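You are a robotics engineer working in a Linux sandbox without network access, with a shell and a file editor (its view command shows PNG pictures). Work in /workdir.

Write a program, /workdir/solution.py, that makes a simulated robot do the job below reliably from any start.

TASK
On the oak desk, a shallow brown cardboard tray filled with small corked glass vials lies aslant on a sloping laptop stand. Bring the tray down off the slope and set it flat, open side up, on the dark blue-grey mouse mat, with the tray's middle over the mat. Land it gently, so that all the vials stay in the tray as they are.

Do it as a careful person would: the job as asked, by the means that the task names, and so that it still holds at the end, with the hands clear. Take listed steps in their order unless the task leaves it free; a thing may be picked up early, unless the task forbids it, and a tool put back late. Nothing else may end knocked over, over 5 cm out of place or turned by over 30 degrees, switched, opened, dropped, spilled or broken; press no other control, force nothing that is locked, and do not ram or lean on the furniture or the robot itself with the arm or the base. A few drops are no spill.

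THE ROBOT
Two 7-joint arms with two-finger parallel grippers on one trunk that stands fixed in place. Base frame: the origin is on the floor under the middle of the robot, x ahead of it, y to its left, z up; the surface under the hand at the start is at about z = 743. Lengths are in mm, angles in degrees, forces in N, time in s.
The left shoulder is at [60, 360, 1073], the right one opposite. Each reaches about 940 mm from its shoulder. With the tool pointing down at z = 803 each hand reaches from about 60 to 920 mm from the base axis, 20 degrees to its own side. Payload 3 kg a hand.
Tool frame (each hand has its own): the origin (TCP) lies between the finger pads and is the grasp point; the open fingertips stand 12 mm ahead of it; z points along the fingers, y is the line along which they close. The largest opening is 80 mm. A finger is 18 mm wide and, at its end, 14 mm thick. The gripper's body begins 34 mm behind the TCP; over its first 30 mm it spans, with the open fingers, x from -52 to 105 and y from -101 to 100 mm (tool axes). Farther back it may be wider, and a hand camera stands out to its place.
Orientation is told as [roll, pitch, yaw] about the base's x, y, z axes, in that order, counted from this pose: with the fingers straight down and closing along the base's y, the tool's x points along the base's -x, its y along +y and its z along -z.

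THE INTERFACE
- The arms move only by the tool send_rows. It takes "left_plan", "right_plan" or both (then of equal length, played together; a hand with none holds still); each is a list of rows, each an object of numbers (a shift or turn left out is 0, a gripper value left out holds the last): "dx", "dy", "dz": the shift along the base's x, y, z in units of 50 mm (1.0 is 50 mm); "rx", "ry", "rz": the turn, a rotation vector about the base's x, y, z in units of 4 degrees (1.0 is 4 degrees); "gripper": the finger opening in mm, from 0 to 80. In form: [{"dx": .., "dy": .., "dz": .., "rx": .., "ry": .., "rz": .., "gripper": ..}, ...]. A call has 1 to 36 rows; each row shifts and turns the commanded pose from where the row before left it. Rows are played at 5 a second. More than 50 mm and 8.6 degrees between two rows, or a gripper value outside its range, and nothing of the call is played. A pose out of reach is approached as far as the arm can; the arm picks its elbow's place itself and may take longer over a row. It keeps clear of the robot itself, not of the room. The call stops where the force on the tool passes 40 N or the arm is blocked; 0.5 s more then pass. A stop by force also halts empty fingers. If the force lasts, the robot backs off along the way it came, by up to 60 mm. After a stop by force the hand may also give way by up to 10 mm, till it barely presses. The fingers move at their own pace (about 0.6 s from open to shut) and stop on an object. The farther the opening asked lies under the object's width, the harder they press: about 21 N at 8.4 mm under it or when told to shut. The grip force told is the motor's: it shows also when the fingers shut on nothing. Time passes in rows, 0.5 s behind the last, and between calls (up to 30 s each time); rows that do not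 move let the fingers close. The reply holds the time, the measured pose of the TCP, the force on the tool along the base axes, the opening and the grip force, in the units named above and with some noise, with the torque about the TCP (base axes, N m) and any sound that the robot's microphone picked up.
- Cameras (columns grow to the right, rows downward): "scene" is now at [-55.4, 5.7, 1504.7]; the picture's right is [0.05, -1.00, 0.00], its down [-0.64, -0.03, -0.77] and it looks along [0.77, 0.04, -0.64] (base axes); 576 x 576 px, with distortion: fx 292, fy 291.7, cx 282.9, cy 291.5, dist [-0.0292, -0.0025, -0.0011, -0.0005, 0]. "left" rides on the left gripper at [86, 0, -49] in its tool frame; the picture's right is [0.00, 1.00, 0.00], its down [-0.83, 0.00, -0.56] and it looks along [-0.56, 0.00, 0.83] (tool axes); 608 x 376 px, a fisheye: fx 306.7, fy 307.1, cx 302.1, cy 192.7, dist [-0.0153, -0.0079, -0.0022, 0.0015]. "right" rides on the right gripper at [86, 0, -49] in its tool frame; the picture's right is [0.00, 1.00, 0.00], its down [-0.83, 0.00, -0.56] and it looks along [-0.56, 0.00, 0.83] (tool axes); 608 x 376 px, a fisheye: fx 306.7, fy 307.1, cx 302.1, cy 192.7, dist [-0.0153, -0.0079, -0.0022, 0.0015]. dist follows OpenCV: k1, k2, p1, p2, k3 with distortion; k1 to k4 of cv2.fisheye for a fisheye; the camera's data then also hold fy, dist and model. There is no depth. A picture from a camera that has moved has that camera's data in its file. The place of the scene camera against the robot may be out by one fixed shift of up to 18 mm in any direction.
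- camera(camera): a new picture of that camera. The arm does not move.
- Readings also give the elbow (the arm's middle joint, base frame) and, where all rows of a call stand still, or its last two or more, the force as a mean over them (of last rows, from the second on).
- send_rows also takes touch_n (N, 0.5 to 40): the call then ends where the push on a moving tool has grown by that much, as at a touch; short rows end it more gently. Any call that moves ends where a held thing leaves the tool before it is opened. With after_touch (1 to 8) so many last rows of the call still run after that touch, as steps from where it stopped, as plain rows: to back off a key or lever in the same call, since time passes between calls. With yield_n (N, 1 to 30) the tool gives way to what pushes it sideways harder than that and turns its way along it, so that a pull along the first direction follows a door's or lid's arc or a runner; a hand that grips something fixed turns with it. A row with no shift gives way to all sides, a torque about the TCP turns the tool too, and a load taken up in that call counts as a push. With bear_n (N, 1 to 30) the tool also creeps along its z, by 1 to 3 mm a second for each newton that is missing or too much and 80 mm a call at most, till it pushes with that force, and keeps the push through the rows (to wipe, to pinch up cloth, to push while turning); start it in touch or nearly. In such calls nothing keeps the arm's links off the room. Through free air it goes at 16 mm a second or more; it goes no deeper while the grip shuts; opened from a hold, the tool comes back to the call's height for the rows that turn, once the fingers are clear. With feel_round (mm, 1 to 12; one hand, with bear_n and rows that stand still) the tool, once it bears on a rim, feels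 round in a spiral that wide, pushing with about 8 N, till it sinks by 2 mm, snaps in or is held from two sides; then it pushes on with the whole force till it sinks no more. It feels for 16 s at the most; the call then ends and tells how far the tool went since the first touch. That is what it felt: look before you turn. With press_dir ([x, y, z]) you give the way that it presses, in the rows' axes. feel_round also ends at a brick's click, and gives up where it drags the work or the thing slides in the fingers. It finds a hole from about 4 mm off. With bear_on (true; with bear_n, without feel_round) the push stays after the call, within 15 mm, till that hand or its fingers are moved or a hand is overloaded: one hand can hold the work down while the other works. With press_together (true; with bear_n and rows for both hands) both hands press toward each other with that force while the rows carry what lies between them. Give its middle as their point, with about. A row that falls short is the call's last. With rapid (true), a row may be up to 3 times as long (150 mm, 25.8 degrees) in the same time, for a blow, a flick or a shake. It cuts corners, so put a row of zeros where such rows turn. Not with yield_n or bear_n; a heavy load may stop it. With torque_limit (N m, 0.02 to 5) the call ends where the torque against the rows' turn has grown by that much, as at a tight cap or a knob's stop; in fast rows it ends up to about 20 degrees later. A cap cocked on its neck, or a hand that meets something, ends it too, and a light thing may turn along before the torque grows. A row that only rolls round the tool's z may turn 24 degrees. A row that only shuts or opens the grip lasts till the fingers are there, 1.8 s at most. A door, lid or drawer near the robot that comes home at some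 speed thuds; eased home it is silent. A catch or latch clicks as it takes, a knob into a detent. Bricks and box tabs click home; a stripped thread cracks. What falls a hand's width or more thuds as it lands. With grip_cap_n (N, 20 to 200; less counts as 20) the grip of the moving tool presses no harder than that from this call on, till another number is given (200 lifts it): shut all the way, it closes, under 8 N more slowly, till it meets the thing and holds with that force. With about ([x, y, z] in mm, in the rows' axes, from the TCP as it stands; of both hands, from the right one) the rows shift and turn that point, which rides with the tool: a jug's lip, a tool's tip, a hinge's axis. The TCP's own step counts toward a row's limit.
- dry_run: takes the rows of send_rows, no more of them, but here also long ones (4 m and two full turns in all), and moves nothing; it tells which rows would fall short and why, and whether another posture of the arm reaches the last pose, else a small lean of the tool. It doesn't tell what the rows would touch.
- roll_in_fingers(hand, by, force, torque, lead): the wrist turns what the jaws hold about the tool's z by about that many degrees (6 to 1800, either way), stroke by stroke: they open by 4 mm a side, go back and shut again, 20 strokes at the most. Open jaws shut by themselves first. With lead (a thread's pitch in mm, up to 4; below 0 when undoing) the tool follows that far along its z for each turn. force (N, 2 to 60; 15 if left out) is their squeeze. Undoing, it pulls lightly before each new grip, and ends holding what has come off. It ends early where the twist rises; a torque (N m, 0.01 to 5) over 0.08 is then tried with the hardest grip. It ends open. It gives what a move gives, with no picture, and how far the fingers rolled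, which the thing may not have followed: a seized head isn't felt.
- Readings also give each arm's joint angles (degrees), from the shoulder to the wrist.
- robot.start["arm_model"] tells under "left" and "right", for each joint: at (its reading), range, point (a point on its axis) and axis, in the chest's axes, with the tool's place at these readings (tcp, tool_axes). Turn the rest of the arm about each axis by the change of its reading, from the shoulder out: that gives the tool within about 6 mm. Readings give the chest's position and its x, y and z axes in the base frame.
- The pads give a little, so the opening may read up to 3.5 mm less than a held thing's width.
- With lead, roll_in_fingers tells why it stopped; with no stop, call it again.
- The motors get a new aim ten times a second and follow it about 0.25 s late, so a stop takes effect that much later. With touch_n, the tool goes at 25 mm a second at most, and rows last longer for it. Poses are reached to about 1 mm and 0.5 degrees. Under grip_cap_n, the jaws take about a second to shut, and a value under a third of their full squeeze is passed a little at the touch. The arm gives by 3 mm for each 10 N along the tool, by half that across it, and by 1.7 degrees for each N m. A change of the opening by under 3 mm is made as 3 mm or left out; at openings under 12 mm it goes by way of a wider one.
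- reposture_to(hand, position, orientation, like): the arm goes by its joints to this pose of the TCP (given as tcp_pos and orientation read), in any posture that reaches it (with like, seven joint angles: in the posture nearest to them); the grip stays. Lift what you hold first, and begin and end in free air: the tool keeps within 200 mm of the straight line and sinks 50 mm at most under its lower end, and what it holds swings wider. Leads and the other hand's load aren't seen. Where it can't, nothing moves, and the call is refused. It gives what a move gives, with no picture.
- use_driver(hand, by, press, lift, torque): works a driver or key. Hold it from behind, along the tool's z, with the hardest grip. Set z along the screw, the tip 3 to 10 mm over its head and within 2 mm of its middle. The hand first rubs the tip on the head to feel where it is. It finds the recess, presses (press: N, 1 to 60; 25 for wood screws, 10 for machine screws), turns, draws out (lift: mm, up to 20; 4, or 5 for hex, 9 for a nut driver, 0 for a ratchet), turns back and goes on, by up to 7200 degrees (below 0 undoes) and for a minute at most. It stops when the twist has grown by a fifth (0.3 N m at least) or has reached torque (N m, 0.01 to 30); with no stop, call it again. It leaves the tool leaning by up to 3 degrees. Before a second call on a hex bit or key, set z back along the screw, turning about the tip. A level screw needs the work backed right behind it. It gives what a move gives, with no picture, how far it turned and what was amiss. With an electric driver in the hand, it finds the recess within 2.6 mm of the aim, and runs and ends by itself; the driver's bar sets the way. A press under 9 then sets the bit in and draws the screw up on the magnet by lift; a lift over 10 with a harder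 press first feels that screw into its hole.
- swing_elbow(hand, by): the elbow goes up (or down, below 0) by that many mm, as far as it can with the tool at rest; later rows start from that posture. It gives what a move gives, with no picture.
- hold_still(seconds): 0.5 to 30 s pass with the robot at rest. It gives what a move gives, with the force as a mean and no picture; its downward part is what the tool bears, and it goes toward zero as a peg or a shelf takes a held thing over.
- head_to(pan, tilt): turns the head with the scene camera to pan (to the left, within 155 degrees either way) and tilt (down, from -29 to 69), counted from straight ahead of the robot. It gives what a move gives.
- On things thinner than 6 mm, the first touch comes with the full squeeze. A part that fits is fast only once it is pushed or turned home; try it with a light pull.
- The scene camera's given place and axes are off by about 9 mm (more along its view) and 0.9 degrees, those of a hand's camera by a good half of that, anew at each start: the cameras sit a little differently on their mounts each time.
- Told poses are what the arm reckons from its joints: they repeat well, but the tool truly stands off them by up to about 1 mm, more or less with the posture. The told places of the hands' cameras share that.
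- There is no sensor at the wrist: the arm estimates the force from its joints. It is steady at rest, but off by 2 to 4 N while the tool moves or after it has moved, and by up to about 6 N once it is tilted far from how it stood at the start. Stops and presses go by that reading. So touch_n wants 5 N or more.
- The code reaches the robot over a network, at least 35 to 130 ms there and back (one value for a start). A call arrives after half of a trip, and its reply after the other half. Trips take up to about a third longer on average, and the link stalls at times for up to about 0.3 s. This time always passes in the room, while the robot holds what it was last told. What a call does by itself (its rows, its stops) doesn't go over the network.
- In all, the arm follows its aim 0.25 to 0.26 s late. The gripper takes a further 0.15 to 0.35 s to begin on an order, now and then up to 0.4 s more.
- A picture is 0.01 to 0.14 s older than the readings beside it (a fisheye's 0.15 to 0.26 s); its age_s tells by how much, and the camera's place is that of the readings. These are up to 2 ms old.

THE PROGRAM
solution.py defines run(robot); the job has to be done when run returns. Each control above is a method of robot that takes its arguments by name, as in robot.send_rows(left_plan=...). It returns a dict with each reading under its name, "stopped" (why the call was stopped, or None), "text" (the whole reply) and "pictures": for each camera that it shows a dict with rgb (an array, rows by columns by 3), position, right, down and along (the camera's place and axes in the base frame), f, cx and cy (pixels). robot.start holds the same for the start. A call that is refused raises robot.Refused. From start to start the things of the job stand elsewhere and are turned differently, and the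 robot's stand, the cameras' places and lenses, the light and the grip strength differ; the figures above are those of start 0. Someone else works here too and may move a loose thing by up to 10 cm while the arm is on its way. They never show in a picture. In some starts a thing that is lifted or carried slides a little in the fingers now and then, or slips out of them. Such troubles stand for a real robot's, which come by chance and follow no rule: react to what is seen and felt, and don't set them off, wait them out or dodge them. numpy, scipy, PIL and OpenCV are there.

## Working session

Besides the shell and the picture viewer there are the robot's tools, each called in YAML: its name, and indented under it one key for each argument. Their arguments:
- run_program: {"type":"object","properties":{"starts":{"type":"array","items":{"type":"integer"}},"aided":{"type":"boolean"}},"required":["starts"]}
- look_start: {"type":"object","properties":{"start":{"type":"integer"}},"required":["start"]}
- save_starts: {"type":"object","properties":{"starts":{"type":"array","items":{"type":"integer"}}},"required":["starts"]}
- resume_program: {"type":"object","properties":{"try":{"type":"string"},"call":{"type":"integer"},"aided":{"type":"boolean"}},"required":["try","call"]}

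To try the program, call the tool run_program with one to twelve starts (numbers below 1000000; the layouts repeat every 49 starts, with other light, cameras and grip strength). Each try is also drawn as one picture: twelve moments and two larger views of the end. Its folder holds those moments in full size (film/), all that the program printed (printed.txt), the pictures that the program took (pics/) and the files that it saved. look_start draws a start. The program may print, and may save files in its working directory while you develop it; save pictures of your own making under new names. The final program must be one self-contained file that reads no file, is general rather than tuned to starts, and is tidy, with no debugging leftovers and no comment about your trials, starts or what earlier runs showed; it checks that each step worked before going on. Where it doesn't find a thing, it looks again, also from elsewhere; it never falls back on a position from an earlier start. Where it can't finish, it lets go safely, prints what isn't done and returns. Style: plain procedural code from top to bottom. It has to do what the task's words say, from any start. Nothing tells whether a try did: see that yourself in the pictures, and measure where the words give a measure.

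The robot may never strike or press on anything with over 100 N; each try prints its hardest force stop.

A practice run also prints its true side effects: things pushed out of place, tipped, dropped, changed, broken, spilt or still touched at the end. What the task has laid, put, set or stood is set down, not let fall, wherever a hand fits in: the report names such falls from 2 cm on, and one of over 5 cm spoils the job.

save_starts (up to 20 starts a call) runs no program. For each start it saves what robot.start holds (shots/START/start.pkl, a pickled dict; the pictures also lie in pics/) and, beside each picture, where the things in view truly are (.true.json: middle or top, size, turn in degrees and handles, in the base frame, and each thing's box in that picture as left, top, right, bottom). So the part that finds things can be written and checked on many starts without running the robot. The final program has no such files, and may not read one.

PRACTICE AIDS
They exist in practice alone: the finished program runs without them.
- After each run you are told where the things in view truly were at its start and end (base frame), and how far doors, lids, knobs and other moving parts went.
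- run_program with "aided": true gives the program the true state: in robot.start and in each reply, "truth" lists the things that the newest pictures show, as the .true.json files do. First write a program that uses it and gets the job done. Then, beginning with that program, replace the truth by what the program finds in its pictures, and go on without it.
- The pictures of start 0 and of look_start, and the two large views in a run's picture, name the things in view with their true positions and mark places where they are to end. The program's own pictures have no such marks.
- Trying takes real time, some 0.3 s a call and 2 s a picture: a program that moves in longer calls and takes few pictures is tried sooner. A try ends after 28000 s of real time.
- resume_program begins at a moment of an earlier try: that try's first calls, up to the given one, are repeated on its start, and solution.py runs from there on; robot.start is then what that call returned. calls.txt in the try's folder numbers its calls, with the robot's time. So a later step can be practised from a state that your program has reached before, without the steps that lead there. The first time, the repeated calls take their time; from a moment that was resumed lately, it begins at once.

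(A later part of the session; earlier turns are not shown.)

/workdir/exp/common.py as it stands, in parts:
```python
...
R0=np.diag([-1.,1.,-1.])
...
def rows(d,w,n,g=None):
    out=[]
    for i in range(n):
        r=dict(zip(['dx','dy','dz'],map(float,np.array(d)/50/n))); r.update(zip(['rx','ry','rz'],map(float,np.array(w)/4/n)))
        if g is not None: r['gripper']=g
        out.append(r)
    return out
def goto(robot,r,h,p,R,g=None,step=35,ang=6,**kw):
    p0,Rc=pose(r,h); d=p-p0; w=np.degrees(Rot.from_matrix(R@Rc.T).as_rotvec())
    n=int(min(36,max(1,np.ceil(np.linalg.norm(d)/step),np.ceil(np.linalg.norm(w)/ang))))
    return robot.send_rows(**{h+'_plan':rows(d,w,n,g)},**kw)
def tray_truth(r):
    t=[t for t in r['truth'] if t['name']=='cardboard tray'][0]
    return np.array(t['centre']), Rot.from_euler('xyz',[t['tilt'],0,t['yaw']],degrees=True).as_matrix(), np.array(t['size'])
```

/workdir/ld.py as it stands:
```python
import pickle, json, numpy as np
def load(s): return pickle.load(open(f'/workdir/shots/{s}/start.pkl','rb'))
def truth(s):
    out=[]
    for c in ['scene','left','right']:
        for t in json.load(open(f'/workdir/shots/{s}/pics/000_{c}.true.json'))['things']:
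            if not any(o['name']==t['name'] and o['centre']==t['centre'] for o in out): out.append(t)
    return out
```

View /workdir/runs/005_start2/film.png

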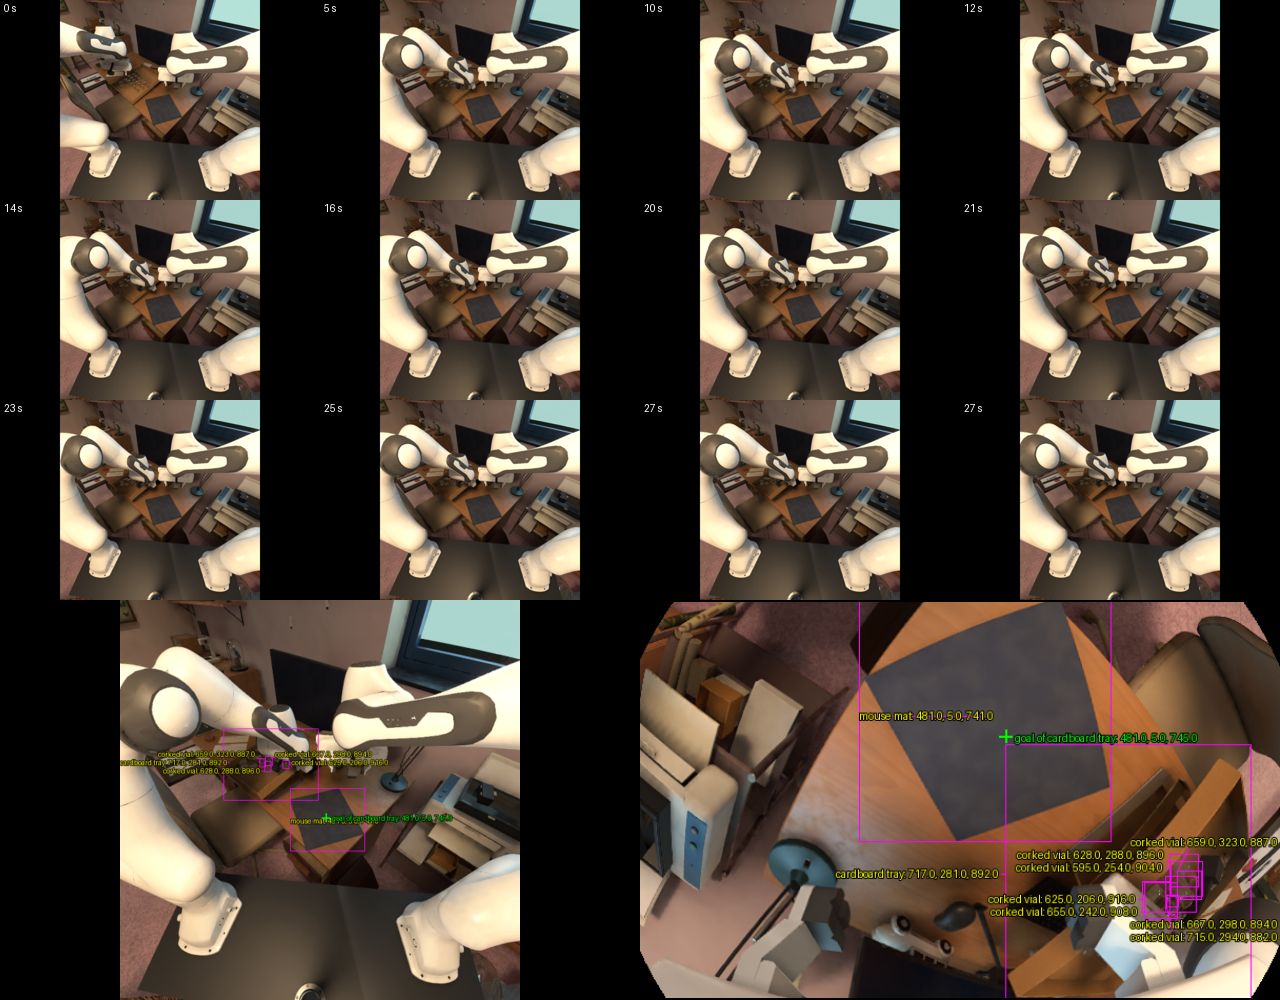

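View /tmp/a.png

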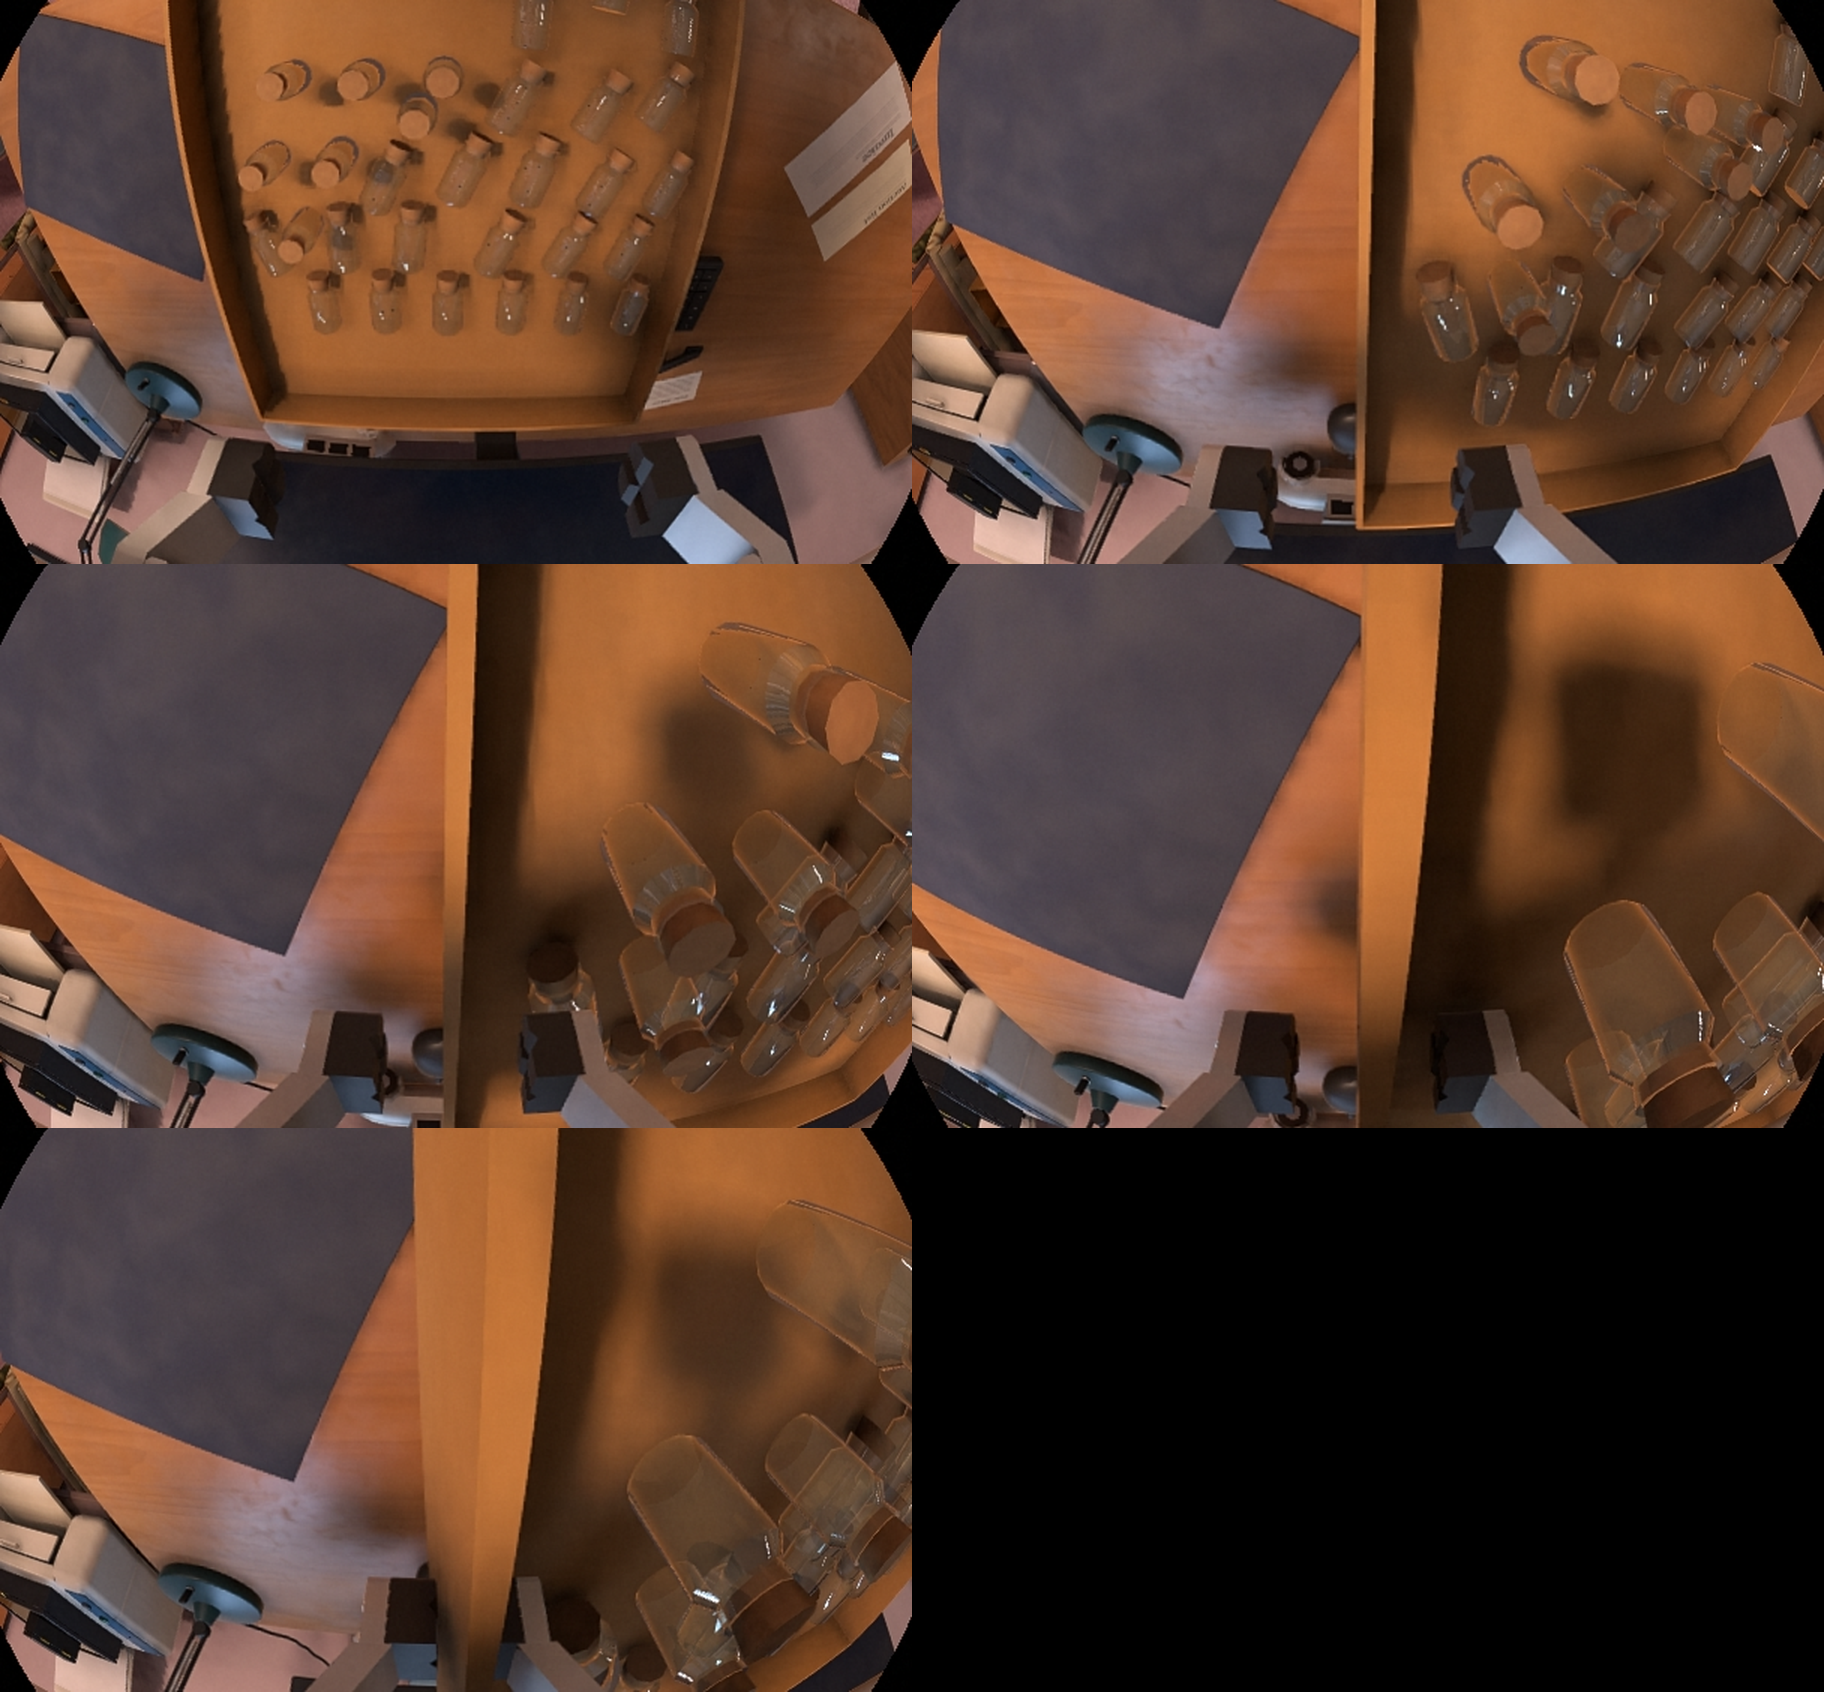

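```bash
cd /workdir; cat exp/common.py > solution.py; cat >> solution.py <<'E'
def run(robot):
    r=robot.send_rows(left_plan=[{'gripper':0}],right_plan=[{'gripper':0}])
    r=robot.hold_still(seconds=1)
    print('GRIP',r['left_grasp_force'],r['right_grasp_force'],r['left_opening'])
E
```

```text
(no output)
```

run_program:
  starts: [0,1,2,3,4,5]
  aided: true

```text
start 0: the program ran to its end; ended at 4 s after 2 calls; force stops 0; side effects: vial tray doesn't lie flat; picture: runs/006_start0/film.png
truly, at the start (base frame, mm): cardboard tray middle [754.0, 335.0, 853.0], turned -129.0 degrees; mouse mat middle [628.0, 34.0, 744.0], turned -113.0 degrees; desk lamp shade middle [813.0, -250.0, 1057.0], turned to -0.0 degrees (shut -10.0, open 45.0); desk lamp lower arm middle [768.0, -337.0, 928.0], turned to -0.0 degrees (shut -30.0, open 20.0); desk lamp switch middle [743.0, -278.0, 780.0], turned to -0.0 degrees (shut 0.0, open 50.0); wide monitor power button middle [871.0, -144.0, 859.0], slid to -0.0 (shut 0.0, open 3.0); corked vial middle [608.0, 332.0, 828.0], turned -128.0 degrees; corked vial middle [637.0, 368.0, 828.0], turned -128.0 degrees; corked vial middle [648.0, 289.0, 838.0], turned -154.0 degrees; corked vial middle [677.0, 325.0, 838.0], turned -154.0 degrees; corked vial middle [667.0, 405.0, 828.0], turned -133.0 degrees; desk lamp middle [787.0, -314.0, 768.0], turned -129.0 degrees; corked vial middle [713.0, 242.0, 867.0], turned -129.0 degrees; corked vial middle [704.0, 364.0, 838.0], turned -155.0 degrees; corked vial middle [716.0, 314.0, 845.0], turned -164.0 degrees; corked vial middle [693.0, 447.0, 827.0], turned -131.0 degrees
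truly, at the end (base frame, mm): cardboard tray middle [754.0, 335.0, 853.0], turned -129.0 degrees; mouse mat middle [628.0, 34.0, 744.0], turned -113.0 degrees; desk lamp shade middle [813.0, -250.0, 1057.0], turned to -0.0 degrees (shut -10.0, open 45.0); desk lamp lower arm middle [768.0, -337.0, 928.0], turned to -0.0 degrees (shut -30.0, open 20.0); desk lamp switch middle [743.0, -278.0, 780.0], turned to -0.0 degrees (shut 0.0, open 50.0); corked vial middle [608.0, 332.0, 828.0], turned -128.0 degrees; corked vial middle [637.0, 368.0, 828.0], turned -128.0 degrees; corked vial middle [648.0, 289.0, 838.0], turned -154.0 degrees; corked vial middle [677.0, 325.0, 838.0], turned -154.0 degrees; corked vial middle [667.0, 405.0, 828.0], turned -133.0 degrees; desk lamp middle [787.0, -314.0, 768.0], turned -129.0 degrees; corked vial middle [713.0, 242.0, 867.0], turned -129.0 degrees; corked vial middle [704.0, 364.0, 838.0], turned -155.0 degrees; corked vial middle [716.0, 314.0, 845.0], turned -164.0 degrees; corked vial middle [693.0, 447.0, 827.0], turned -131.0 degrees; corked vial middle [734.0, 259.0, 854.0], turned -123.0 degrees
truly, parts that move: desk lamp shade turns from -10 (shut) to 45 (open) degrees: -0 at the start, -0 to -0 on the way, -0 at the end; desk lamp lower arm turns from -30 (shut) to 20 (open) degrees: -0 at the start, -0 to -0 on the way, -0 at the end; desk lamp switch turns from 0 (shut) to 50 (open) degrees: -0 at the start, -0 to -0 on the way, -0 at the end; wide monitor power button slides from 0 (shut) to 3 (open) mm: -0 at the start, -0 to -0 on the way, -0 at the end
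GRIP 16.7 16.3 0.0

start 1: the program ran to its end; ended at 3 s after 2 calls; force stops 0; side effects: vial tray doesn't lie flat; picture: runs/006_start1/film.png
truly, at the start (base frame, mm): cardboard tray middle [732.0, 203.0, 859.0], turned -134.0 degrees; mouse mat middle [505.0, -47.0, 749.0], turned 15.0 degrees; corked vial middle [613.0, 251.0, 832.0], turned -140.0 degrees; corked vial middle [599.0, 213.0, 835.0], turned -159.0 degrees; corked vial middle [657.0, 276.0, 834.0], turned -139.0 degrees; desk lamp shade middle [735.0, -385.0, 1062.0], turned to -0.0 degrees (shut -10.0, open 45.0); corked vial middle [690.0, 309.0, 835.0], turned -139.0 degrees; corked vial middle [668.0, 167.0, 860.0], turned -134.0 degrees; corked vial middle [701.0, 200.0, 860.0], turned -134.0 degrees; corked vial middle [636.0, 133.0, 860.0], turned -134.0 degrees; corked vial middle [724.0, 341.0, 835.0], turned -139.0 degrees; desk lamp upper arm middle [681.0, -469.0, 1118.0], turned to -0.0 degrees (shut -30.0, open 40.0); corked vial middle [734.0, 234.0, 860.0], turned -134.0 degrees; corked vial middle [767.0, 267.0, 860.0], turned -134.0 degrees; desk lamp lower arm middle [683.0, -467.0, 933.0], turned to -0.0 degrees (shut -30.0, open 20.0); corked vial middle [698.0, 70.0, 876.0], turned -135.0 degrees
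truly, at the end (base frame, mm): cardboard tray middle [732.0, 203.0, 859.0], turned -134.0 degrees; mouse mat middle [505.0, -47.0, 749.0], turned 15.0 degrees; corked vial middle [613.0, 251.0, 832.0], turned -140.0 degrees; corked vial middle [599.0, 213.0, 835.0], turned -159.0 degrees; corked vial middle [657.0, 276.0, 834.0], turned -139.0 degrees; desk lamp shade middle [735.0, -385.0, 1062.0], turned to -0.0 degrees (shut -10.0, open 45.0); corked vial middle [690.0, 309.0, 835.0], turned -139.0 degrees; corked vial middle [668.0, 167.0, 860.0], turned -134.0 degrees; corked vial middle [701.0, 200.0, 860.0], turned -134.0 degrees; corked vial middle [636.0, 133.0, 860.0], turned -134.0 degrees; corked vial middle [724.0, 341.0, 835.0], turned -139.0 degrees; desk lamp upper arm middle [681.0, -469.0, 1118.0], turned to -0.0 degrees (shut -30.0, open 40.0); corked vial middle [734.0, 234.0, 860.0], turned -134.0 degrees; corked vial middle [767.0, 267.0, 860.0], turned -134.0 degrees; desk lamp lower arm middle [683.0, -467.0, 933.0], turned to -0.0 degrees (shut -30.0, open 20.0); corked vial middle [698.0, 70.0, 876.0], turned -135.0 degrees
truly, parts that move: desk lamp shade turns from -10 (shut) to 45 (open) degrees: -0 at the start, -0 to -0 on the way, -0 at the end; desk lamp upper arm turns from -30 (shut) to 40 (open) degrees: -0 at the start, -0 to -0 on the way, -0 at the end; desk lamp lower arm turns from -30 (shut) to 20 (open) degrees: -0 at the start, -0 to -0 on the way, -0 at the end
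GRIP 33.1 32.3 0.0

start 2: the program ran to its end; ended at 3 s after 2 calls; force stops 0; side effects: vial tray doesn't lie flat; picture: runs/006_start2/film.png
truly, at the start (base frame, mm): cardboard tray middle [716.0, 287.0, 850.0], turned -129.0 degrees; mouse mat middle [481.0, 5.0, 741.0], turned -66.0 degrees; corked vial middle [595.0, 256.0, 844.0], turned -130.0 degrees; corked vial middle [627.0, 291.0, 845.0], turned -129.0 degrees; corked vial middle [658.0, 328.0, 845.0], turned -129.0 degrees; corked vial middle [666.0, 302.0, 849.0], turned -148.0 degrees; corked vial middle [624.0, 207.0, 854.0], turned -129.0 degrees; corked vial middle [654.0, 244.0, 854.0], turned -129.0 degrees; corked vial middle [659.0, 393.0, 824.0], turned -136.0 degrees; corked vial middle [687.0, 257.0, 844.0], turned -158.0 degrees; corked vial middle [674.0, 190.0, 863.0], turned -129.0 degrees; corked vial middle [697.0, 354.0, 834.0], turned -159.0 degrees; corked vial middle [715.0, 300.0, 843.0], turned -158.0 degrees; corked vial middle [699.0, 203.0, 851.0], turned -125.0 degrees; corked vial middle [668.0, 450.0, 819.0], turned -139.0 degrees; corked vial middle [666.0, 157.0, 852.0], turned -105.0 degrees
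truly, at the end (base frame, mm): cardboard tray middle [716.0, 287.0, 850.0], turned -129.0 degrees; mouse mat middle [481.0, 5.0, 741.0], turned -66.0 degrees; corked vial middle [595.0, 256.0, 844.0], turned -130.0 degrees; corked vial middle [627.0, 291.0, 845.0], turned -129.0 degrees; corked vial middle [658.0, 328.0, 845.0], turned -129.0 degrees; corked vial middle [666.0, 302.0, 849.0], turned -148.0 degrees; corked vial middle [624.0, 207.0, 854.0], turned -129.0 degrees; corked vial middle [654.0, 244.0, 854.0], turned -129.0 degrees; corked vial middle [659.0, 393.0, 824.0], turned -136.0 degrees; corked vial middle [687.0, 257.0, 844.0], turned -158.0 degrees; corked vial middle [674.0, 190.0, 863.0], turned -129.0 degrees; corked vial middle [697.0, 354.0, 834.0], turned -159.0 degrees; corked vial middle [715.0, 300.0, 843.0], turned -158.0 degrees; corked vial middle [699.0, 203.0, 851.0], turned -125.0 degrees; corked vial middle [668.0, 450.0, 819.0], turned -139.0 degrees; corked vial middle [666.0, 157.0, 852.0], turned -105.0 degrees
GRIP 31.8 32.1 0.0

start 3: the program ran to its end; ended at 4 s after 2 calls; force stops 0; side effects: vial tray doesn't lie flat; picture: runs/006_start3/film.png
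truly, at the start (base frame, mm): cardboard tray middle [888.0, 381.0, 861.0], turned -136.0 degrees; mouse mat middle [621.0, 179.0, 752.0], turned -146.0 degrees; desk lamp shade middle [871.0, -207.0, 1064.0], turned to -0.0 degrees (shut -10.0, open 45.0); desk lamp lower arm middle [816.0, -288.0, 935.0], turned to -0.0 degrees (shut -30.0, open 20.0); corked vial middle [852.0, 245.0, 880.0], turned -134.0 degrees; corked vial middle [764.0, 368.0, 853.0], turned -136.0 degrees; desk lamp switch middle [798.0, -226.0, 788.0], turned to -0.0 degrees (shut 0.0, open 50.0); corked vial middle [788.0, 315.0, 863.0], turned -136.0 degrees; corked vial middle [837.0, 291.0, 872.0], turned -136.0 degrees; corked vial middle [797.0, 401.0, 853.0], turned -136.0 degrees; wide monitor power button middle [943.0, -109.0, 866.0], slid to -0.0 (shut 0.0, open 3.0); corked vial middle [887.0, 245.0, 873.0], turned -142.0 degrees; corked vial middle [884.0, 284.0, 879.0], turned -135.0 degrees
truly, at the end (base frame, mm): cardboard tray middle [888.0, 381.0, 861.0], turned -136.0 degrees; mouse mat middle [621.0, 179.0, 752.0], turned -146.0 degrees; desk lamp shade middle [871.0, -207.0, 1064.0], turned to -0.0 degrees (shut -10.0, open 45.0); desk lamp lower arm middle [816.0, -288.0, 935.0], turned to -0.0 degrees (shut -30.0, open 20.0); corked vial middle [852.0, 245.0, 880.0], turned -134.0 degrees; corked vial middle [764.0, 368.0, 853.0], turned -136.0 degrees; desk lamp switch middle [798.0, -226.0, 788.0], turned to -0.0 degrees (shut 0.0, open 50.0); corked vial middle [788.0, 315.0, 863.0], turned -136.0 degrees; corked vial middle [837.0, 291.0, 872.0], turned -136.0 degrees; corked vial middle [797.0, 401.0, 853.0], turned -136.0 degrees; wide monitor power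 button middle [943.0, -109.0, 866.0], slid to -0.0 (shut 0.0, open 3.0); corked vial middle [887.0, 245.0, 873.0], turned -142.0 degrees
truly, parts that move: desk lamp shade turns from -10 (shut) to 45 (open) degrees: -0 at the start, -0 to -0 on the way, -0 at the end; desk lamp lower arm turns from -30 (shut) to 20 (open) degrees: -0 at the start, -0 to -0 on the way, -0 at the end; desk lamp switch turns from 0 (shut) to 50 (open) degrees: -0 at the start, -0 to -0 on the way, -0 at the end; wide monitor power button slides from 0 (shut) to 3 (open) mm: -0 at the start, -0 to -0 on the way, -0 at the end
GRIP 19.5 20.9 0.0

start 4: the program ran to its end; ended at 3 s after 2 calls; force stops 0; side effects: vial tray doesn't lie flat; picture: runs/006_start4/film.png
truly, at the start (base frame, mm): cardboard tray middle [814.0, 194.0, 858.0], turned -141.0 degrees; mouse mat middle [499.0, -35.0, 749.0], turned 171.0 degrees; desk lamp shade middle [751.0, -391.0, 1062.0], turned to -0.0 degrees (shut -10.0, open 45.0); corked vial middle [724.0, 237.0, 848.0], turned -136.0 degrees; corked vial middle [703.0, 191.0, 852.0], turned -140.0 degrees; desk lamp upper arm middle [688.0, -469.0, 1118.0], turned to -0.0 degrees (shut -30.0, open 40.0); corked vial middle [767.0, 244.0, 852.0], turned -140.0 degrees; corked vial middle [742.0, 203.0, 844.0], turned -162.0 degrees; corked vial middle [800.0, 270.0, 852.0], turned -140.0 degrees; corked vial middle [720.0, 144.0, 861.0], turned -140.0 degrees; desk lamp lower arm middle [690.0, -467.0, 933.0], turned to -0.0 degrees (shut -30.0, open 20.0); wide monitor power button middle [830.0, -299.0, 864.0], slid to -0.0 (shut 0.0, open 3.0); corked vial middle [785.0, 196.0, 861.0], turned -141.0 degrees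; corked vial middle [832.0, 297.0, 852.0], turned -141.0 degrees; corked vial middle [817.0, 223.0, 861.0], turned -141.0 degrees; corked vial middle [763.0, 117.0, 869.0], turned -141.0 degrees
truly, at the end (base frame, mm): cardboard tray middle [814.0, 194.0, 858.0], turned -141.0 degrees; mouse mat middle [499.0, -35.0, 749.0], turned 171.0 degrees; desk lamp shade middle [751.0, -391.0, 1062.0], turned to -0.0 degrees (shut -10.0, open 45.0); corked vial middle [724.0, 237.0, 848.0], turned -136.0 degrees; corked vial middle [703.0, 191.0, 852.0], turned -140.0 degrees; desk lamp upper arm middle [688.0, -469.0, 1118.0], turned to -0.0 degrees (shut -30.0, open 40.0); corked vial middle [767.0, 244.0, 852.0], turned -140.0 degrees; corked vial middle [742.0, 203.0, 844.0], turned -162.0 degrees; corked vial middle [800.0, 270.0, 852.0], turned -140.0 degrees; corked vial middle [720.0, 144.0, 861.0], turned -140.0 degrees; desk lamp lower arm middle [690.0, -467.0, 933.0], turned to -0.0 degrees (shut -30.0, open 20.0); wide monitor power button middle [830.0, -299.0, 864.0], slid to -0.0 (shut 0.0, open 3.0); corked vial middle [785.0, 196.0, 861.0], turned -141.0 degrees; corked vial middle [832.0, 297.0, 852.0], turned -141.0 degrees; corked vial middle [817.0, 223.0, 861.0], turned -141.0 degrees; corked vial middle [763.0, 117.0, 869.0], turned -141.0 degrees
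truly, parts that move: desk lamp shade turns from -10 (shut) to 45 (open) degrees: -0 at the start, -0 to -0 on the way, -0 at the end; desk lamp upper arm turns from -30 (shut) to 40 (open) degrees: -0 at the start, -0 to -0 on the way, -0 at the end; desk lamp lower arm turns from -30 (shut) to 20 (open) degrees: -0 at the start, -0 to -0 on the way, -0 at the end; wide monitor power button slides from 0 (shut) to 3 (open) mm: -0 at the start, -0 to -0 on the way, -0 at the end
GRIP 31.1 31.0 0.0

start 5: the program ran to its end; ended at 4 s after 2 calls; force stops 0; side effects: vial tray doesn't lie flat; picture: runs/006_start5/film.png
truly, at the start (base frame, mm): cardboard tray middle [874.0, 408.0, 864.0], turned -134.0 degrees; mouse mat middle [645.0, 55.0, 755.0], turned -37.0 degrees; corked vial middle [752.0, 402.0, 857.0], turned -135.0 degrees; corked vial middle [783.0, 348.0, 868.0], turned -134.0 degrees; corked vial middle [782.0, 432.0, 857.0], turned -133.0 degrees; corked vial middle [813.0, 379.0, 868.0], turned -134.0 degrees; corked vial middle [813.0, 461.0, 857.0], turned -135.0 degrees; corked vial middle [833.0, 323.0, 877.0], turned -134.0 degrees; corked vial middle [841.0, 410.0, 867.0], turned -134.0 degrees; desk lamp shade middle [876.0, -180.0, 1068.0], turned to -0.0 degrees (shut -10.0, open 45.0); desk lamp lower arm middle [823.0, -262.0, 939.0], turned to -0.0 degrees (shut -30.0, open 20.0); corked vial middle [863.0, 353.0, 877.0], turned -134.0 degrees; corked vial middle [842.0, 492.0, 857.0], turned -134.0 degrees; corked vial middle [850.0, 280.0, 885.0], turned -129.0 degrees; desk lamp switch middle [804.0, -201.0, 792.0], turned to -0.0 degrees (shut 0.0, open 50.0); corked vial middle [871.0, 440.0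, 867.0], turned -134.0 degrees
truly, at the end (base frame, mm): cardboard tray middle [874.0, 408.0, 864.0], turned -134.0 degrees; mouse mat middle [645.0, 55.0, 755.0], turned -37.0 degrees; corked vial middle [752.0, 402.0, 857.0], turned -135.0 degrees; corked vial middle [783.0, 348.0, 868.0], turned -134.0 degrees; corked vial middle [782.0, 432.0, 857.0], turned -133.0 degrees; corked vial middle [813.0, 379.0, 868.0], turned -134.0 degrees; corked vial middle [813.0, 461.0, 857.0], turned -135.0 degrees; corked vial middle [833.0, 323.0, 877.0], turned -134.0 degrees; corked vial middle [841.0, 410.0, 867.0], turned -134.0 degrees; desk lamp shade middle [876.0, -180.0, 1068.0], turned to -0.0 degrees (shut -10.0, open 45.0); desk lamp lower arm middle [823.0, -262.0, 939.0], turned to -0.0 degrees (shut -30.0, open 20.0); corked vial middle [863.0, 353.0, 877.0], turned -134.0 degrees; corked vial middle [842.0, 492.0, 857.0], turned -134.0 degrees; corked vial middle [850.0, 280.0, 885.0], turned -129.0 degrees; desk lamp switch middle [804.0, -201.0, 792.0], turned to -0.0 degrees (shut 0.0, open 50.0); corked vial middle [871.0, 440.0, 867.0], turned -134.0 degrees
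truly, parts that move: desk lamp shade turns from -10 (shut) to 45 (open) degrees: -0 at the start, -0 to -0 on the way, -0 at the end; desk lamp lower arm turns from -30 (shut) to 20 (open) degrees: -0 at the start, -0 to -0 on the way, -0 at the end; desk lamp switch turns from 0 (shut) to 50 (open) degrees: -0 at the start, -0 to -0 on the way, -0 at the end
GRIP 30.2 33.2 0.0
```

```bash
cd /workdir
python3 -c "
from ld import *
from scipy.spatial.transform import Rotation as Rot
def wd(S,p,z):
    d=p-207*z-S; a=d@z; return np.hypot(a,np.linalg.norm(d-a*z)-88)
out=[]
for s in range(49):
    T=truth(s); t=[t for t in T if t['name']=='cardboard tray'][0]
    R=Rot.from_euler('xyz',[10,0,t['yaw']],degrees=True).as_matrix(); Rz=Rot.from_euler('z',t['yaw'],degrees=True).as_matrix(); c=np.array(t['centre']); w,l,h=t['size']
    SL=np.array([60,360,1073.]);SR=np.array([60,-360,1073.])
    f=lambda S,x,y:int(wd(S,c+R@np.array([x,y,9]),-R[:,2]))
    out.append((t['yaw']<-160,f(SR,w/2,0),s,t['yaw'],(Rz.T@(SL-c))[:2].round(),(Rz.T@(SR-c))[:2].round(),'L+X',f(SL,w/2,0),'L-X',f(SL,-w/2,0),f(SL,-w/2,-100),'Llow',f(SL,-100,-l/2)))
for o in sorted(out,key=lambda o:o[:2]): print(*o[1:])
V=[]
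for s in range(49):
    T=truth(s); t=[t for t in T if t['name']=='cardboard tray'][0]
    R=Rot.from_euler('xyz',[10,0,t['yaw']],degrees=True).as_matrix(); c=np.array(t['centre']); w,l,h=t['size']
    for v in T:
        if v['name']=='corked vial':
            p=R.T@(np.array(v['centre'])-c); V.append((s,p[0],p[1],w/2-p[0],w/2+p[0],l/2-p[1],l/2+p[1],v['tilt'],p[2]+h/2))
V=np.array(V); print(len(V))
for k,n in ((3,'+X'),(4,'-X'),(5,'+Y'),(6,'-Y')): print(n,np.sort(V[:,k])[:25].round())
print('standing',np.sort(V[V[:,7]<45][:,3])[:10].round(),np.sort(V[V[:,7]<45][:,6])[:10].round(), np.unique(V[:,8].round()))
"
cat exp/common.py > solution.py; cat >> solution.py <<'E'
def tr(robot,cam='left'):
    q=robot.camera(camera=cam)
    for t in q['truth']:
        if t['name'] in('cardboard tray','laptop stand'): print('     ',t['name'],t['centre'],t['yaw'],t['tilt'],t['foot_top_z'])
def sh(tag,r,h): print(tag,r['t'],r[h+'_tcp_pos'],r[h+'_orientation'],'F',r[h+'_ft_force'],'T',r[h+'_wrist_torque'],'open',r[h+'_opening'],r[h+'_grasp_force'],r['stopped'])
def run(robot):
    r=robot.start; h='left'
    c,T,S=tray_truth(r)
    R=np.column_stack([-T[:,1],-T[:,0],-T[:,2]])
    r=goto(robot,r,'right',np.array([350,-300,1100.]),R0)
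    g=c+T@np.array([S[0]/2-2,-20,S[2]/2])
    r=goto(robot,r,h,g+T[:,2]*100,R,g=24)
    r=goto(robot,r,h,g+T[:,2]*25,R)
    r=goto(robot,r,h,g-T[:,2]*11,R,step=10,touch_n=8); sh('down',r,h)
    r=robot.send_rows(left_plan=[{'gripper':0}]); sh('shut',r,h)
    r=robot.send_rows(left_plan=rows(T[:,2]*8,[0,0,0],3)+rows([0,0,0],[0,0,0],2)); sh('up',r,h); tr(robot)
    for i in range(4):
        r=robot.send_rows(left_plan=rows(T[:,0]*60,[0,0,0],8)+rows([0,0,0],[0,0,0],2)); sh('pull',r,h); tr(robot)
    robot.camera(camera='scene')
    robot.camera(camera='right')
E
```

```text
592 19 -142.0 [ 404. -614.] [847. -46.] L+X 536 L-X 723 657 Llow 544
613 1 -134.0 [ 354. -592.] [872. -92.] L+X 497 L-X 677 609 Llow 491
622 29 -142.0 [ 426. -610.] [869. -42.] L+X 544 L-X 730 665 Llow 546
625 37 -136.0 [ 384. -557.] [884. -39.] L+X 474 L-X 672 609 Llow 495
628 40 -140.0 [ 414. -603.] [877. -52.] L+X 533 L-X 719 653 Llow 544
633 10 -94.0 [-144. -680.] [ 574. -629.] L+X 625 L-X 556 459 Llow 342
637 27 -133.0 [ 366. -584.] [892. -93.] L+X 494 L-X 677 611 Llow 494
643 9 -129.0 [ 347. -532.] [907. -79.] L+X 437 L-X 633 570 Llow 445
646 13 -141.0 [ 438. -593.] [892. -34.] L+X 536 L-X 727 664 Llow 561
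654 26 -128.0 [ 341. -556.] [ 909. -112.] L+X 459 L-X 641 575 Llow 461
655 2 -129.0 [ 356. -556.] [ 916. -103.] L+X 462 L-X 655 590 Llow 466
656 25 -128.0 [ 348. -539.] [915. -96.] L+X 444 L-X 635 571 Llow 444
658 30 -136.0 [ 401. -581.] [901. -63.] L+X 510 L-X 690 625 Llow 524
659 43 -129.0 [ 348. -560.] [ 907. -107.] L+X 467 L-X 643 577 Llow 470
661 16 -134.0 [ 401. -585.] [919. -85.] L+X 506 L-X 704 639 Llow 517
678 48 -142.0 [ 475. -625.] [918. -58.] L+X 583 L-X 772 708 Llow 607
691 18 -129.0 [ 376. -544.] [936. -91.] L+X 465 L-X 650 587 Llow 479
693 4 -141.0 [ 482. -604.] [935. -44.] L+X 567 L-X 762 701 Llow 603
700 8 -132.0 [ 429. -563.] [964. -82.] L+X 496 L-X 715 655 Llow 537
714 39 -131.0 [ 432. -566.] [976. -94.] L+X 500 L-X 718 657 Llow 528
719 0 -129.0 [ 417. -555.] [ 977. -102.] L+X 486 L-X 696 636 Llow 523
765 38 -141.0 [ 579. -614.] [1032.  -54.] L+X 614 L-X 864 808 Llow 690
773 34 -137.0 [ 523. -570.] [1014.  -43.] L+X 561 L-X 772 715 Llow 611
780 28 -136.0 [ 535. -572.] [1035.  -54.] L+X 562 L-X 794 738 Llow 632
789 22 -134.0 [ 534. -567.] [1052.  -67.] L+X 553 L-X 797 743 Llow 624
801 42 -135.0 [ 558. -575.] [1067.  -66.] L+X 571 L-X 823 769 Llow 647
814 24 -139.0 [ 592. -590.] [1064.  -47.] L+X 613 L-X 847 793 Llow 694
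821 17 -138.0 [ 596. -577.] [1078.  -42.] L+X 601 L-X 847 795 Llow 688
823 31 -139.0 [ 595. -573.] [1067.  -30.] L+X 605 L-X 834 781 Llow 684
831 21 -138.0 [ 596. -565.] [1078.  -30.] L+X 598 L-X 832 780 Llow 682
848 15 -136.0 [ 595. -555.] [1095.  -37.] L+X 590 L-X 827 775 Llow 675
849 3 -136.0 [ 610. -560.] [1110.  -42.] L+X 594 L-X 853 802 Llow 687
849 35 -141.0 [ 647. -575.] [1100.  -16.] L+X 636 L-X 884 833 Llow 732
868 11 -136.0 [ 629. -565.] [1129.  -47.] L+X 610 L-X 871 821 Llow 712
875 5 -134.0 [ 600. -552.] [1118.  -52.] L+X 593 L-X 826 774 Llow 671
877 41 -135.0 [ 630. -566.] [1139.  -57.] L+X 611 L-X 874 824 Llow 716
880 44 -136.0 [ 632. -558.] [1132.  -40.] L+X 613 L-X 863 813 Llow 708
883 46 -137.0 [ 638. -590.] [1129.  -64.] L+X 645 L-X 880 827 Llow 729
542 33 -180.0 [ 782. -717.] [782.   3.] L+X 838 L-X 1068 1013 Llow 907
580 23 -174.0 [ 757. -614.] [832. 102.] L+X 730 L-X 1010 962 Llow 844
600 32 -175.0 [ 798. -700.] [861.  17.] L+X 822 L-X 1089 1037 Llow 918
610 12 -174.0 [ 795. -698.] [871.  18.] L+X 819 L-X 1085 1033 Llow 921
624 7 -174.0 [ 813. -700.] [889.  16.] L+X 830 L-X 1104 1053 Llow 932
630 47 -173.0 [ 782. -691.] [869.  23.] L+X 819 L-X 1053 1000 Llow 897
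649 45 -174.0 [ 816. -660.] [892.  56.] L+X 817 L-X 1070 1020 Llow 914
653 20 -176.0 [ 860. -720.] [910.  -1.] L+X 882 L-X 1147 1096 Llow 986
659 14 -175.0 [ 840. -729.] [902. -12.] L+X 886 L-X 1123 1070 Llow 968
664 6 -174.0 [ 846. -714.] [921.   2.] L+X 869 L-X 1132 1081 Llow 973
664 36 -173.0 [ 815. -704.] [903.  11.] L+X 852 L-X 1087 1035 Llow 939
447
+X [30. 33. 39. 43. 45. 45. 46. 46. 46. 46. 47. 47. 48. 48. 48. 48. 49. 49.
 50. 50. 50. 50. 50. 51. 51.]
-X [32. 32. 34. 35. 35. 35. 51. 53. 55. 66. 66. 70. 72. 74. 74. 76. 77. 77.
 77. 78. 78. 79. 79. 79. 79.]
+Y [113. 115. 115. 116. 119. 120. 120. 120. 121. 121. 127. 128. 128. 129.
 131. 132. 132. 135. 136. 137. 139. 140. 140. 140. 140.]
-Y [63. 69. 71. 73. 73. 74. 75. 76. 80. 80. 81. 82. 85. 85. 85. 86. 86. 86.
 86. 86. 86. 86. 86. 88. 88.]
standing [45. 46. 46. 46. 47. 47. 48. 48. 48. 48.] [108. 109. 124. 125. 126. 127. 128. 128. 128. 128.] [13. 14. 15. 16. 17. 24. 25. 26. 27. 28. 29. 30.]
```

run_program:
  starts: [0]
  aided: true

```text
start 0: the program ran to its end; ended at 21 s after 17 calls; force stops 0; side effects: vial tray is still touched; vial tray doesn't lie flat; picture: runs/007_start0/film.png
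truly, at the start (base frame, mm): cardboard tray middle [754.0, 335.0, 853.0], turned -129.0 degrees; mouse mat middle [628.0, 34.0, 744.0], turned -113.0 degrees; desk lamp shade middle [813.0, -250.0, 1057.0], turned to -0.0 degrees (shut -10.0, open 45.0); desk lamp lower arm middle [768.0, -337.0, 928.0], turned to -0.0 degrees (shut -30.0, open 20.0); desk lamp switch middle [743.0, -278.0, 780.0], turned to -0.0 degrees (shut 0.0, open 50.0); wide monitor power button middle [871.0, -144.0, 859.0], slid to -0.0 (shut 0.0, open 3.0); corked vial middle [608.0, 332.0, 828.0], turned -128.0 degrees; corked vial middle [637.0, 368.0, 828.0], turned -128.0 degrees; corked vial middle [648.0, 289.0, 838.0], turned -154.0 degrees; corked vial middle [677.0, 325.0, 838.0], turned -154.0 degrees; corked vial middle [667.0, 405.0, 828.0], turned -133.0 degrees; desk lamp middle [787.0, -314.0, 768.0], turned -129.0 degrees; corked vial middle [713.0, 242.0, 867.0], turned -129.0 degrees; corked vial middle [704.0, 364.0, 838.0], turned -155.0 degrees; corked vial middle [716.0, 314.0, 845.0], turned -164.0 degrees; corked vial middle [693.0, 447.0, 827.0], turned -131.0 degrees
truly, at the end (base frame, mm): cardboard tray middle [602.0, 152.0, 856.0], turned -128.0 degrees; mouse mat middle [628.0, 34.0, 744.0], turned -113.0 degrees; corked vial middle [495.0, 104.0, 844.0], turned -154.0 degrees; corked vial middle [561.0, 59.0, 872.0], turned -128.0 degrees; corked vial middle [580.0, 17.0, 880.0], turned -120.0 degrees; corked vial middle [581.0, 76.0, 859.0], turned -122.0 degrees; corked vial middle [524.0, 141.0, 843.0], turned -153.0 degrees; corked vial middle [454.0, 147.0, 833.0], turned -127.0 degrees; corked vial middle [607.0, 27.0, 868.0], turned -137.0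 degrees; corked vial middle [563.0, 130.0, 849.0], turned -164.0 degrees; corked vial middle [484.0, 183.0, 832.0], turned -127.0 degrees; corked vial middle [614.0, 115.0, 857.0], turned -132.0 degrees; corked vial middle [639.0, 63.0, 867.0], turned -137.0 degrees; corked vial middle [550.0, 180.0, 841.0], turned -155.0 degrees; corked vial middle [599.0, 165.0, 849.0], turned -151.0 degrees; corked vial middle [513.0, 220.0, 831.0], turned -132.0 degrees
truly, parts that move: desk lamp shade turns from -10 (shut) to 45 (open) degrees: -0 at the start, -0 to -0 on the way, -0 at the end; desk lamp lower arm turns from -30 (shut) to 20 (open) degrees: -0 at the start, -0 to -0 on the way, -0 at the end; desk lamp switch turns from 0 (shut) to 50 (open) degrees: -0 at the start, -0 to -0 on the way, -0 at the end; wide monitor power button slides from 0 (shut) to 3 (open) mm: -0 at the start, -0 to -0 on the way, -0 at the end
down 7.5 [630.7, 216.8, 858.0] [0.1, -10.1, -39.0] F [-1.0, 1.2, -0.1] T [-0.06, -0.27, 0.15] open 24.3 0.1 None
shut 8.6 [631.1, 216.9, 858.0] [-0.2, -9.8, -39.0] F [-0.2, 0.6, -0.3] T [0.07, -0.03, 0.01] open 4.1 20.7 None
up 10.2 [629.3, 217.0, 864.6] [-0.8, -9.8, -38.9] F [-1.1, 1.2, -6.7] T [-0.26, -0.09, -0.07] open 4.1 20.9 None
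      cardboard tray [753.0, 336.0, 855.0] -129.0 10 [797.0, 914.0]
      laptop stand [726.0, 358.0, 795.0] -129.0 0 [743.0, 848.0]
pull 12.8 [592.3, 170.9, 865.8] [-0.3, -9.8, -38.8] F [-1.9, 2.1, -5.8] T [-0.47, -0.17, 0.22] open 4.3 21.4 None
      cardboard tray [715.0, 291.0, 856.0] -128.0 10 [797.0, 915.0]
pull 15.4 [554.2, 125.0, 866.0] [-0.4, -10.0, -38.8] F [-1.9, 0.8, -3.5] T [-0.36, 0.07, 0.28] open 4.3 20.3 None
      cardboard tray [677.0, 245.0, 853.0] -128.0 10 [791.0, 916.0]
pull 18.0 [516.8, 78.3, 866.3] [-0.3, -10.0, -38.7] F [-1.7, 0.8, -4.4] T [-0.38, -0.11, 0.25] open 4.3 21.6 None
      cardboard tray [640.0, 198.0, 855.0] -128.0 10 [794.0, 916.0]
pull 20.6 [479.0, 31.6, 866.1] [-0.3, -10.0, -38.7] F [-0.6, 0.5, -5.3] T [-0.35, 0.18, 0.22] open 4.3 20.9 None
      cardboard tray [602.0, 152.0, 856.0] -128.0 10 [796.0, 916.0]
```

```bash
cd /workdir; cat > mont.py <<'E'
import sys
from PIL import Image
sc=float(sys.argv[1]); nc=int(sys.argv[2]); fs=sys.argv[3:]
ims=[Image.open(f).convert('RGB') for f in fs]; ims=[i.resize((int(i.width*sc),int(i.height*sc)),Image.LANCZOS) for i in ims]
w=max(i.width for i in ims); h=max(i.height for i in ims)
W=Image.new('RGB',(w*nc,h*((len(ims)+nc-1)//nc)))
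for k,i in enumerate(ims): W.paste(i,(w*(k%nc),h*(k//nc)))
W.save('/tmp/a.png')
E
ls runs/007_start0/pics/*.png; cd runs/007_start0/pics; python3 /workdir/mont.py 1.2 2 $(ls *left.png | sed -n '2p;6p') $(ls *right.png | tail -1) $(ls *scene.png | tail -1)
```

```text
runs/007_start0/pics/000_left.png
runs/007_start0/pics/000_right.png
runs/007_start0/pics/000_scene.png
runs/007_start0/pics/008_left.png
runs/007_start0/pics/011_left.png
runs/007_start0/pics/013_left.png
runs/007_start0/pics/016_left.png
runs/007_start0/pics/018_left.png
runs/007_start0/pics/019_scene.png
runs/007_start0/pics/020_right.png
```

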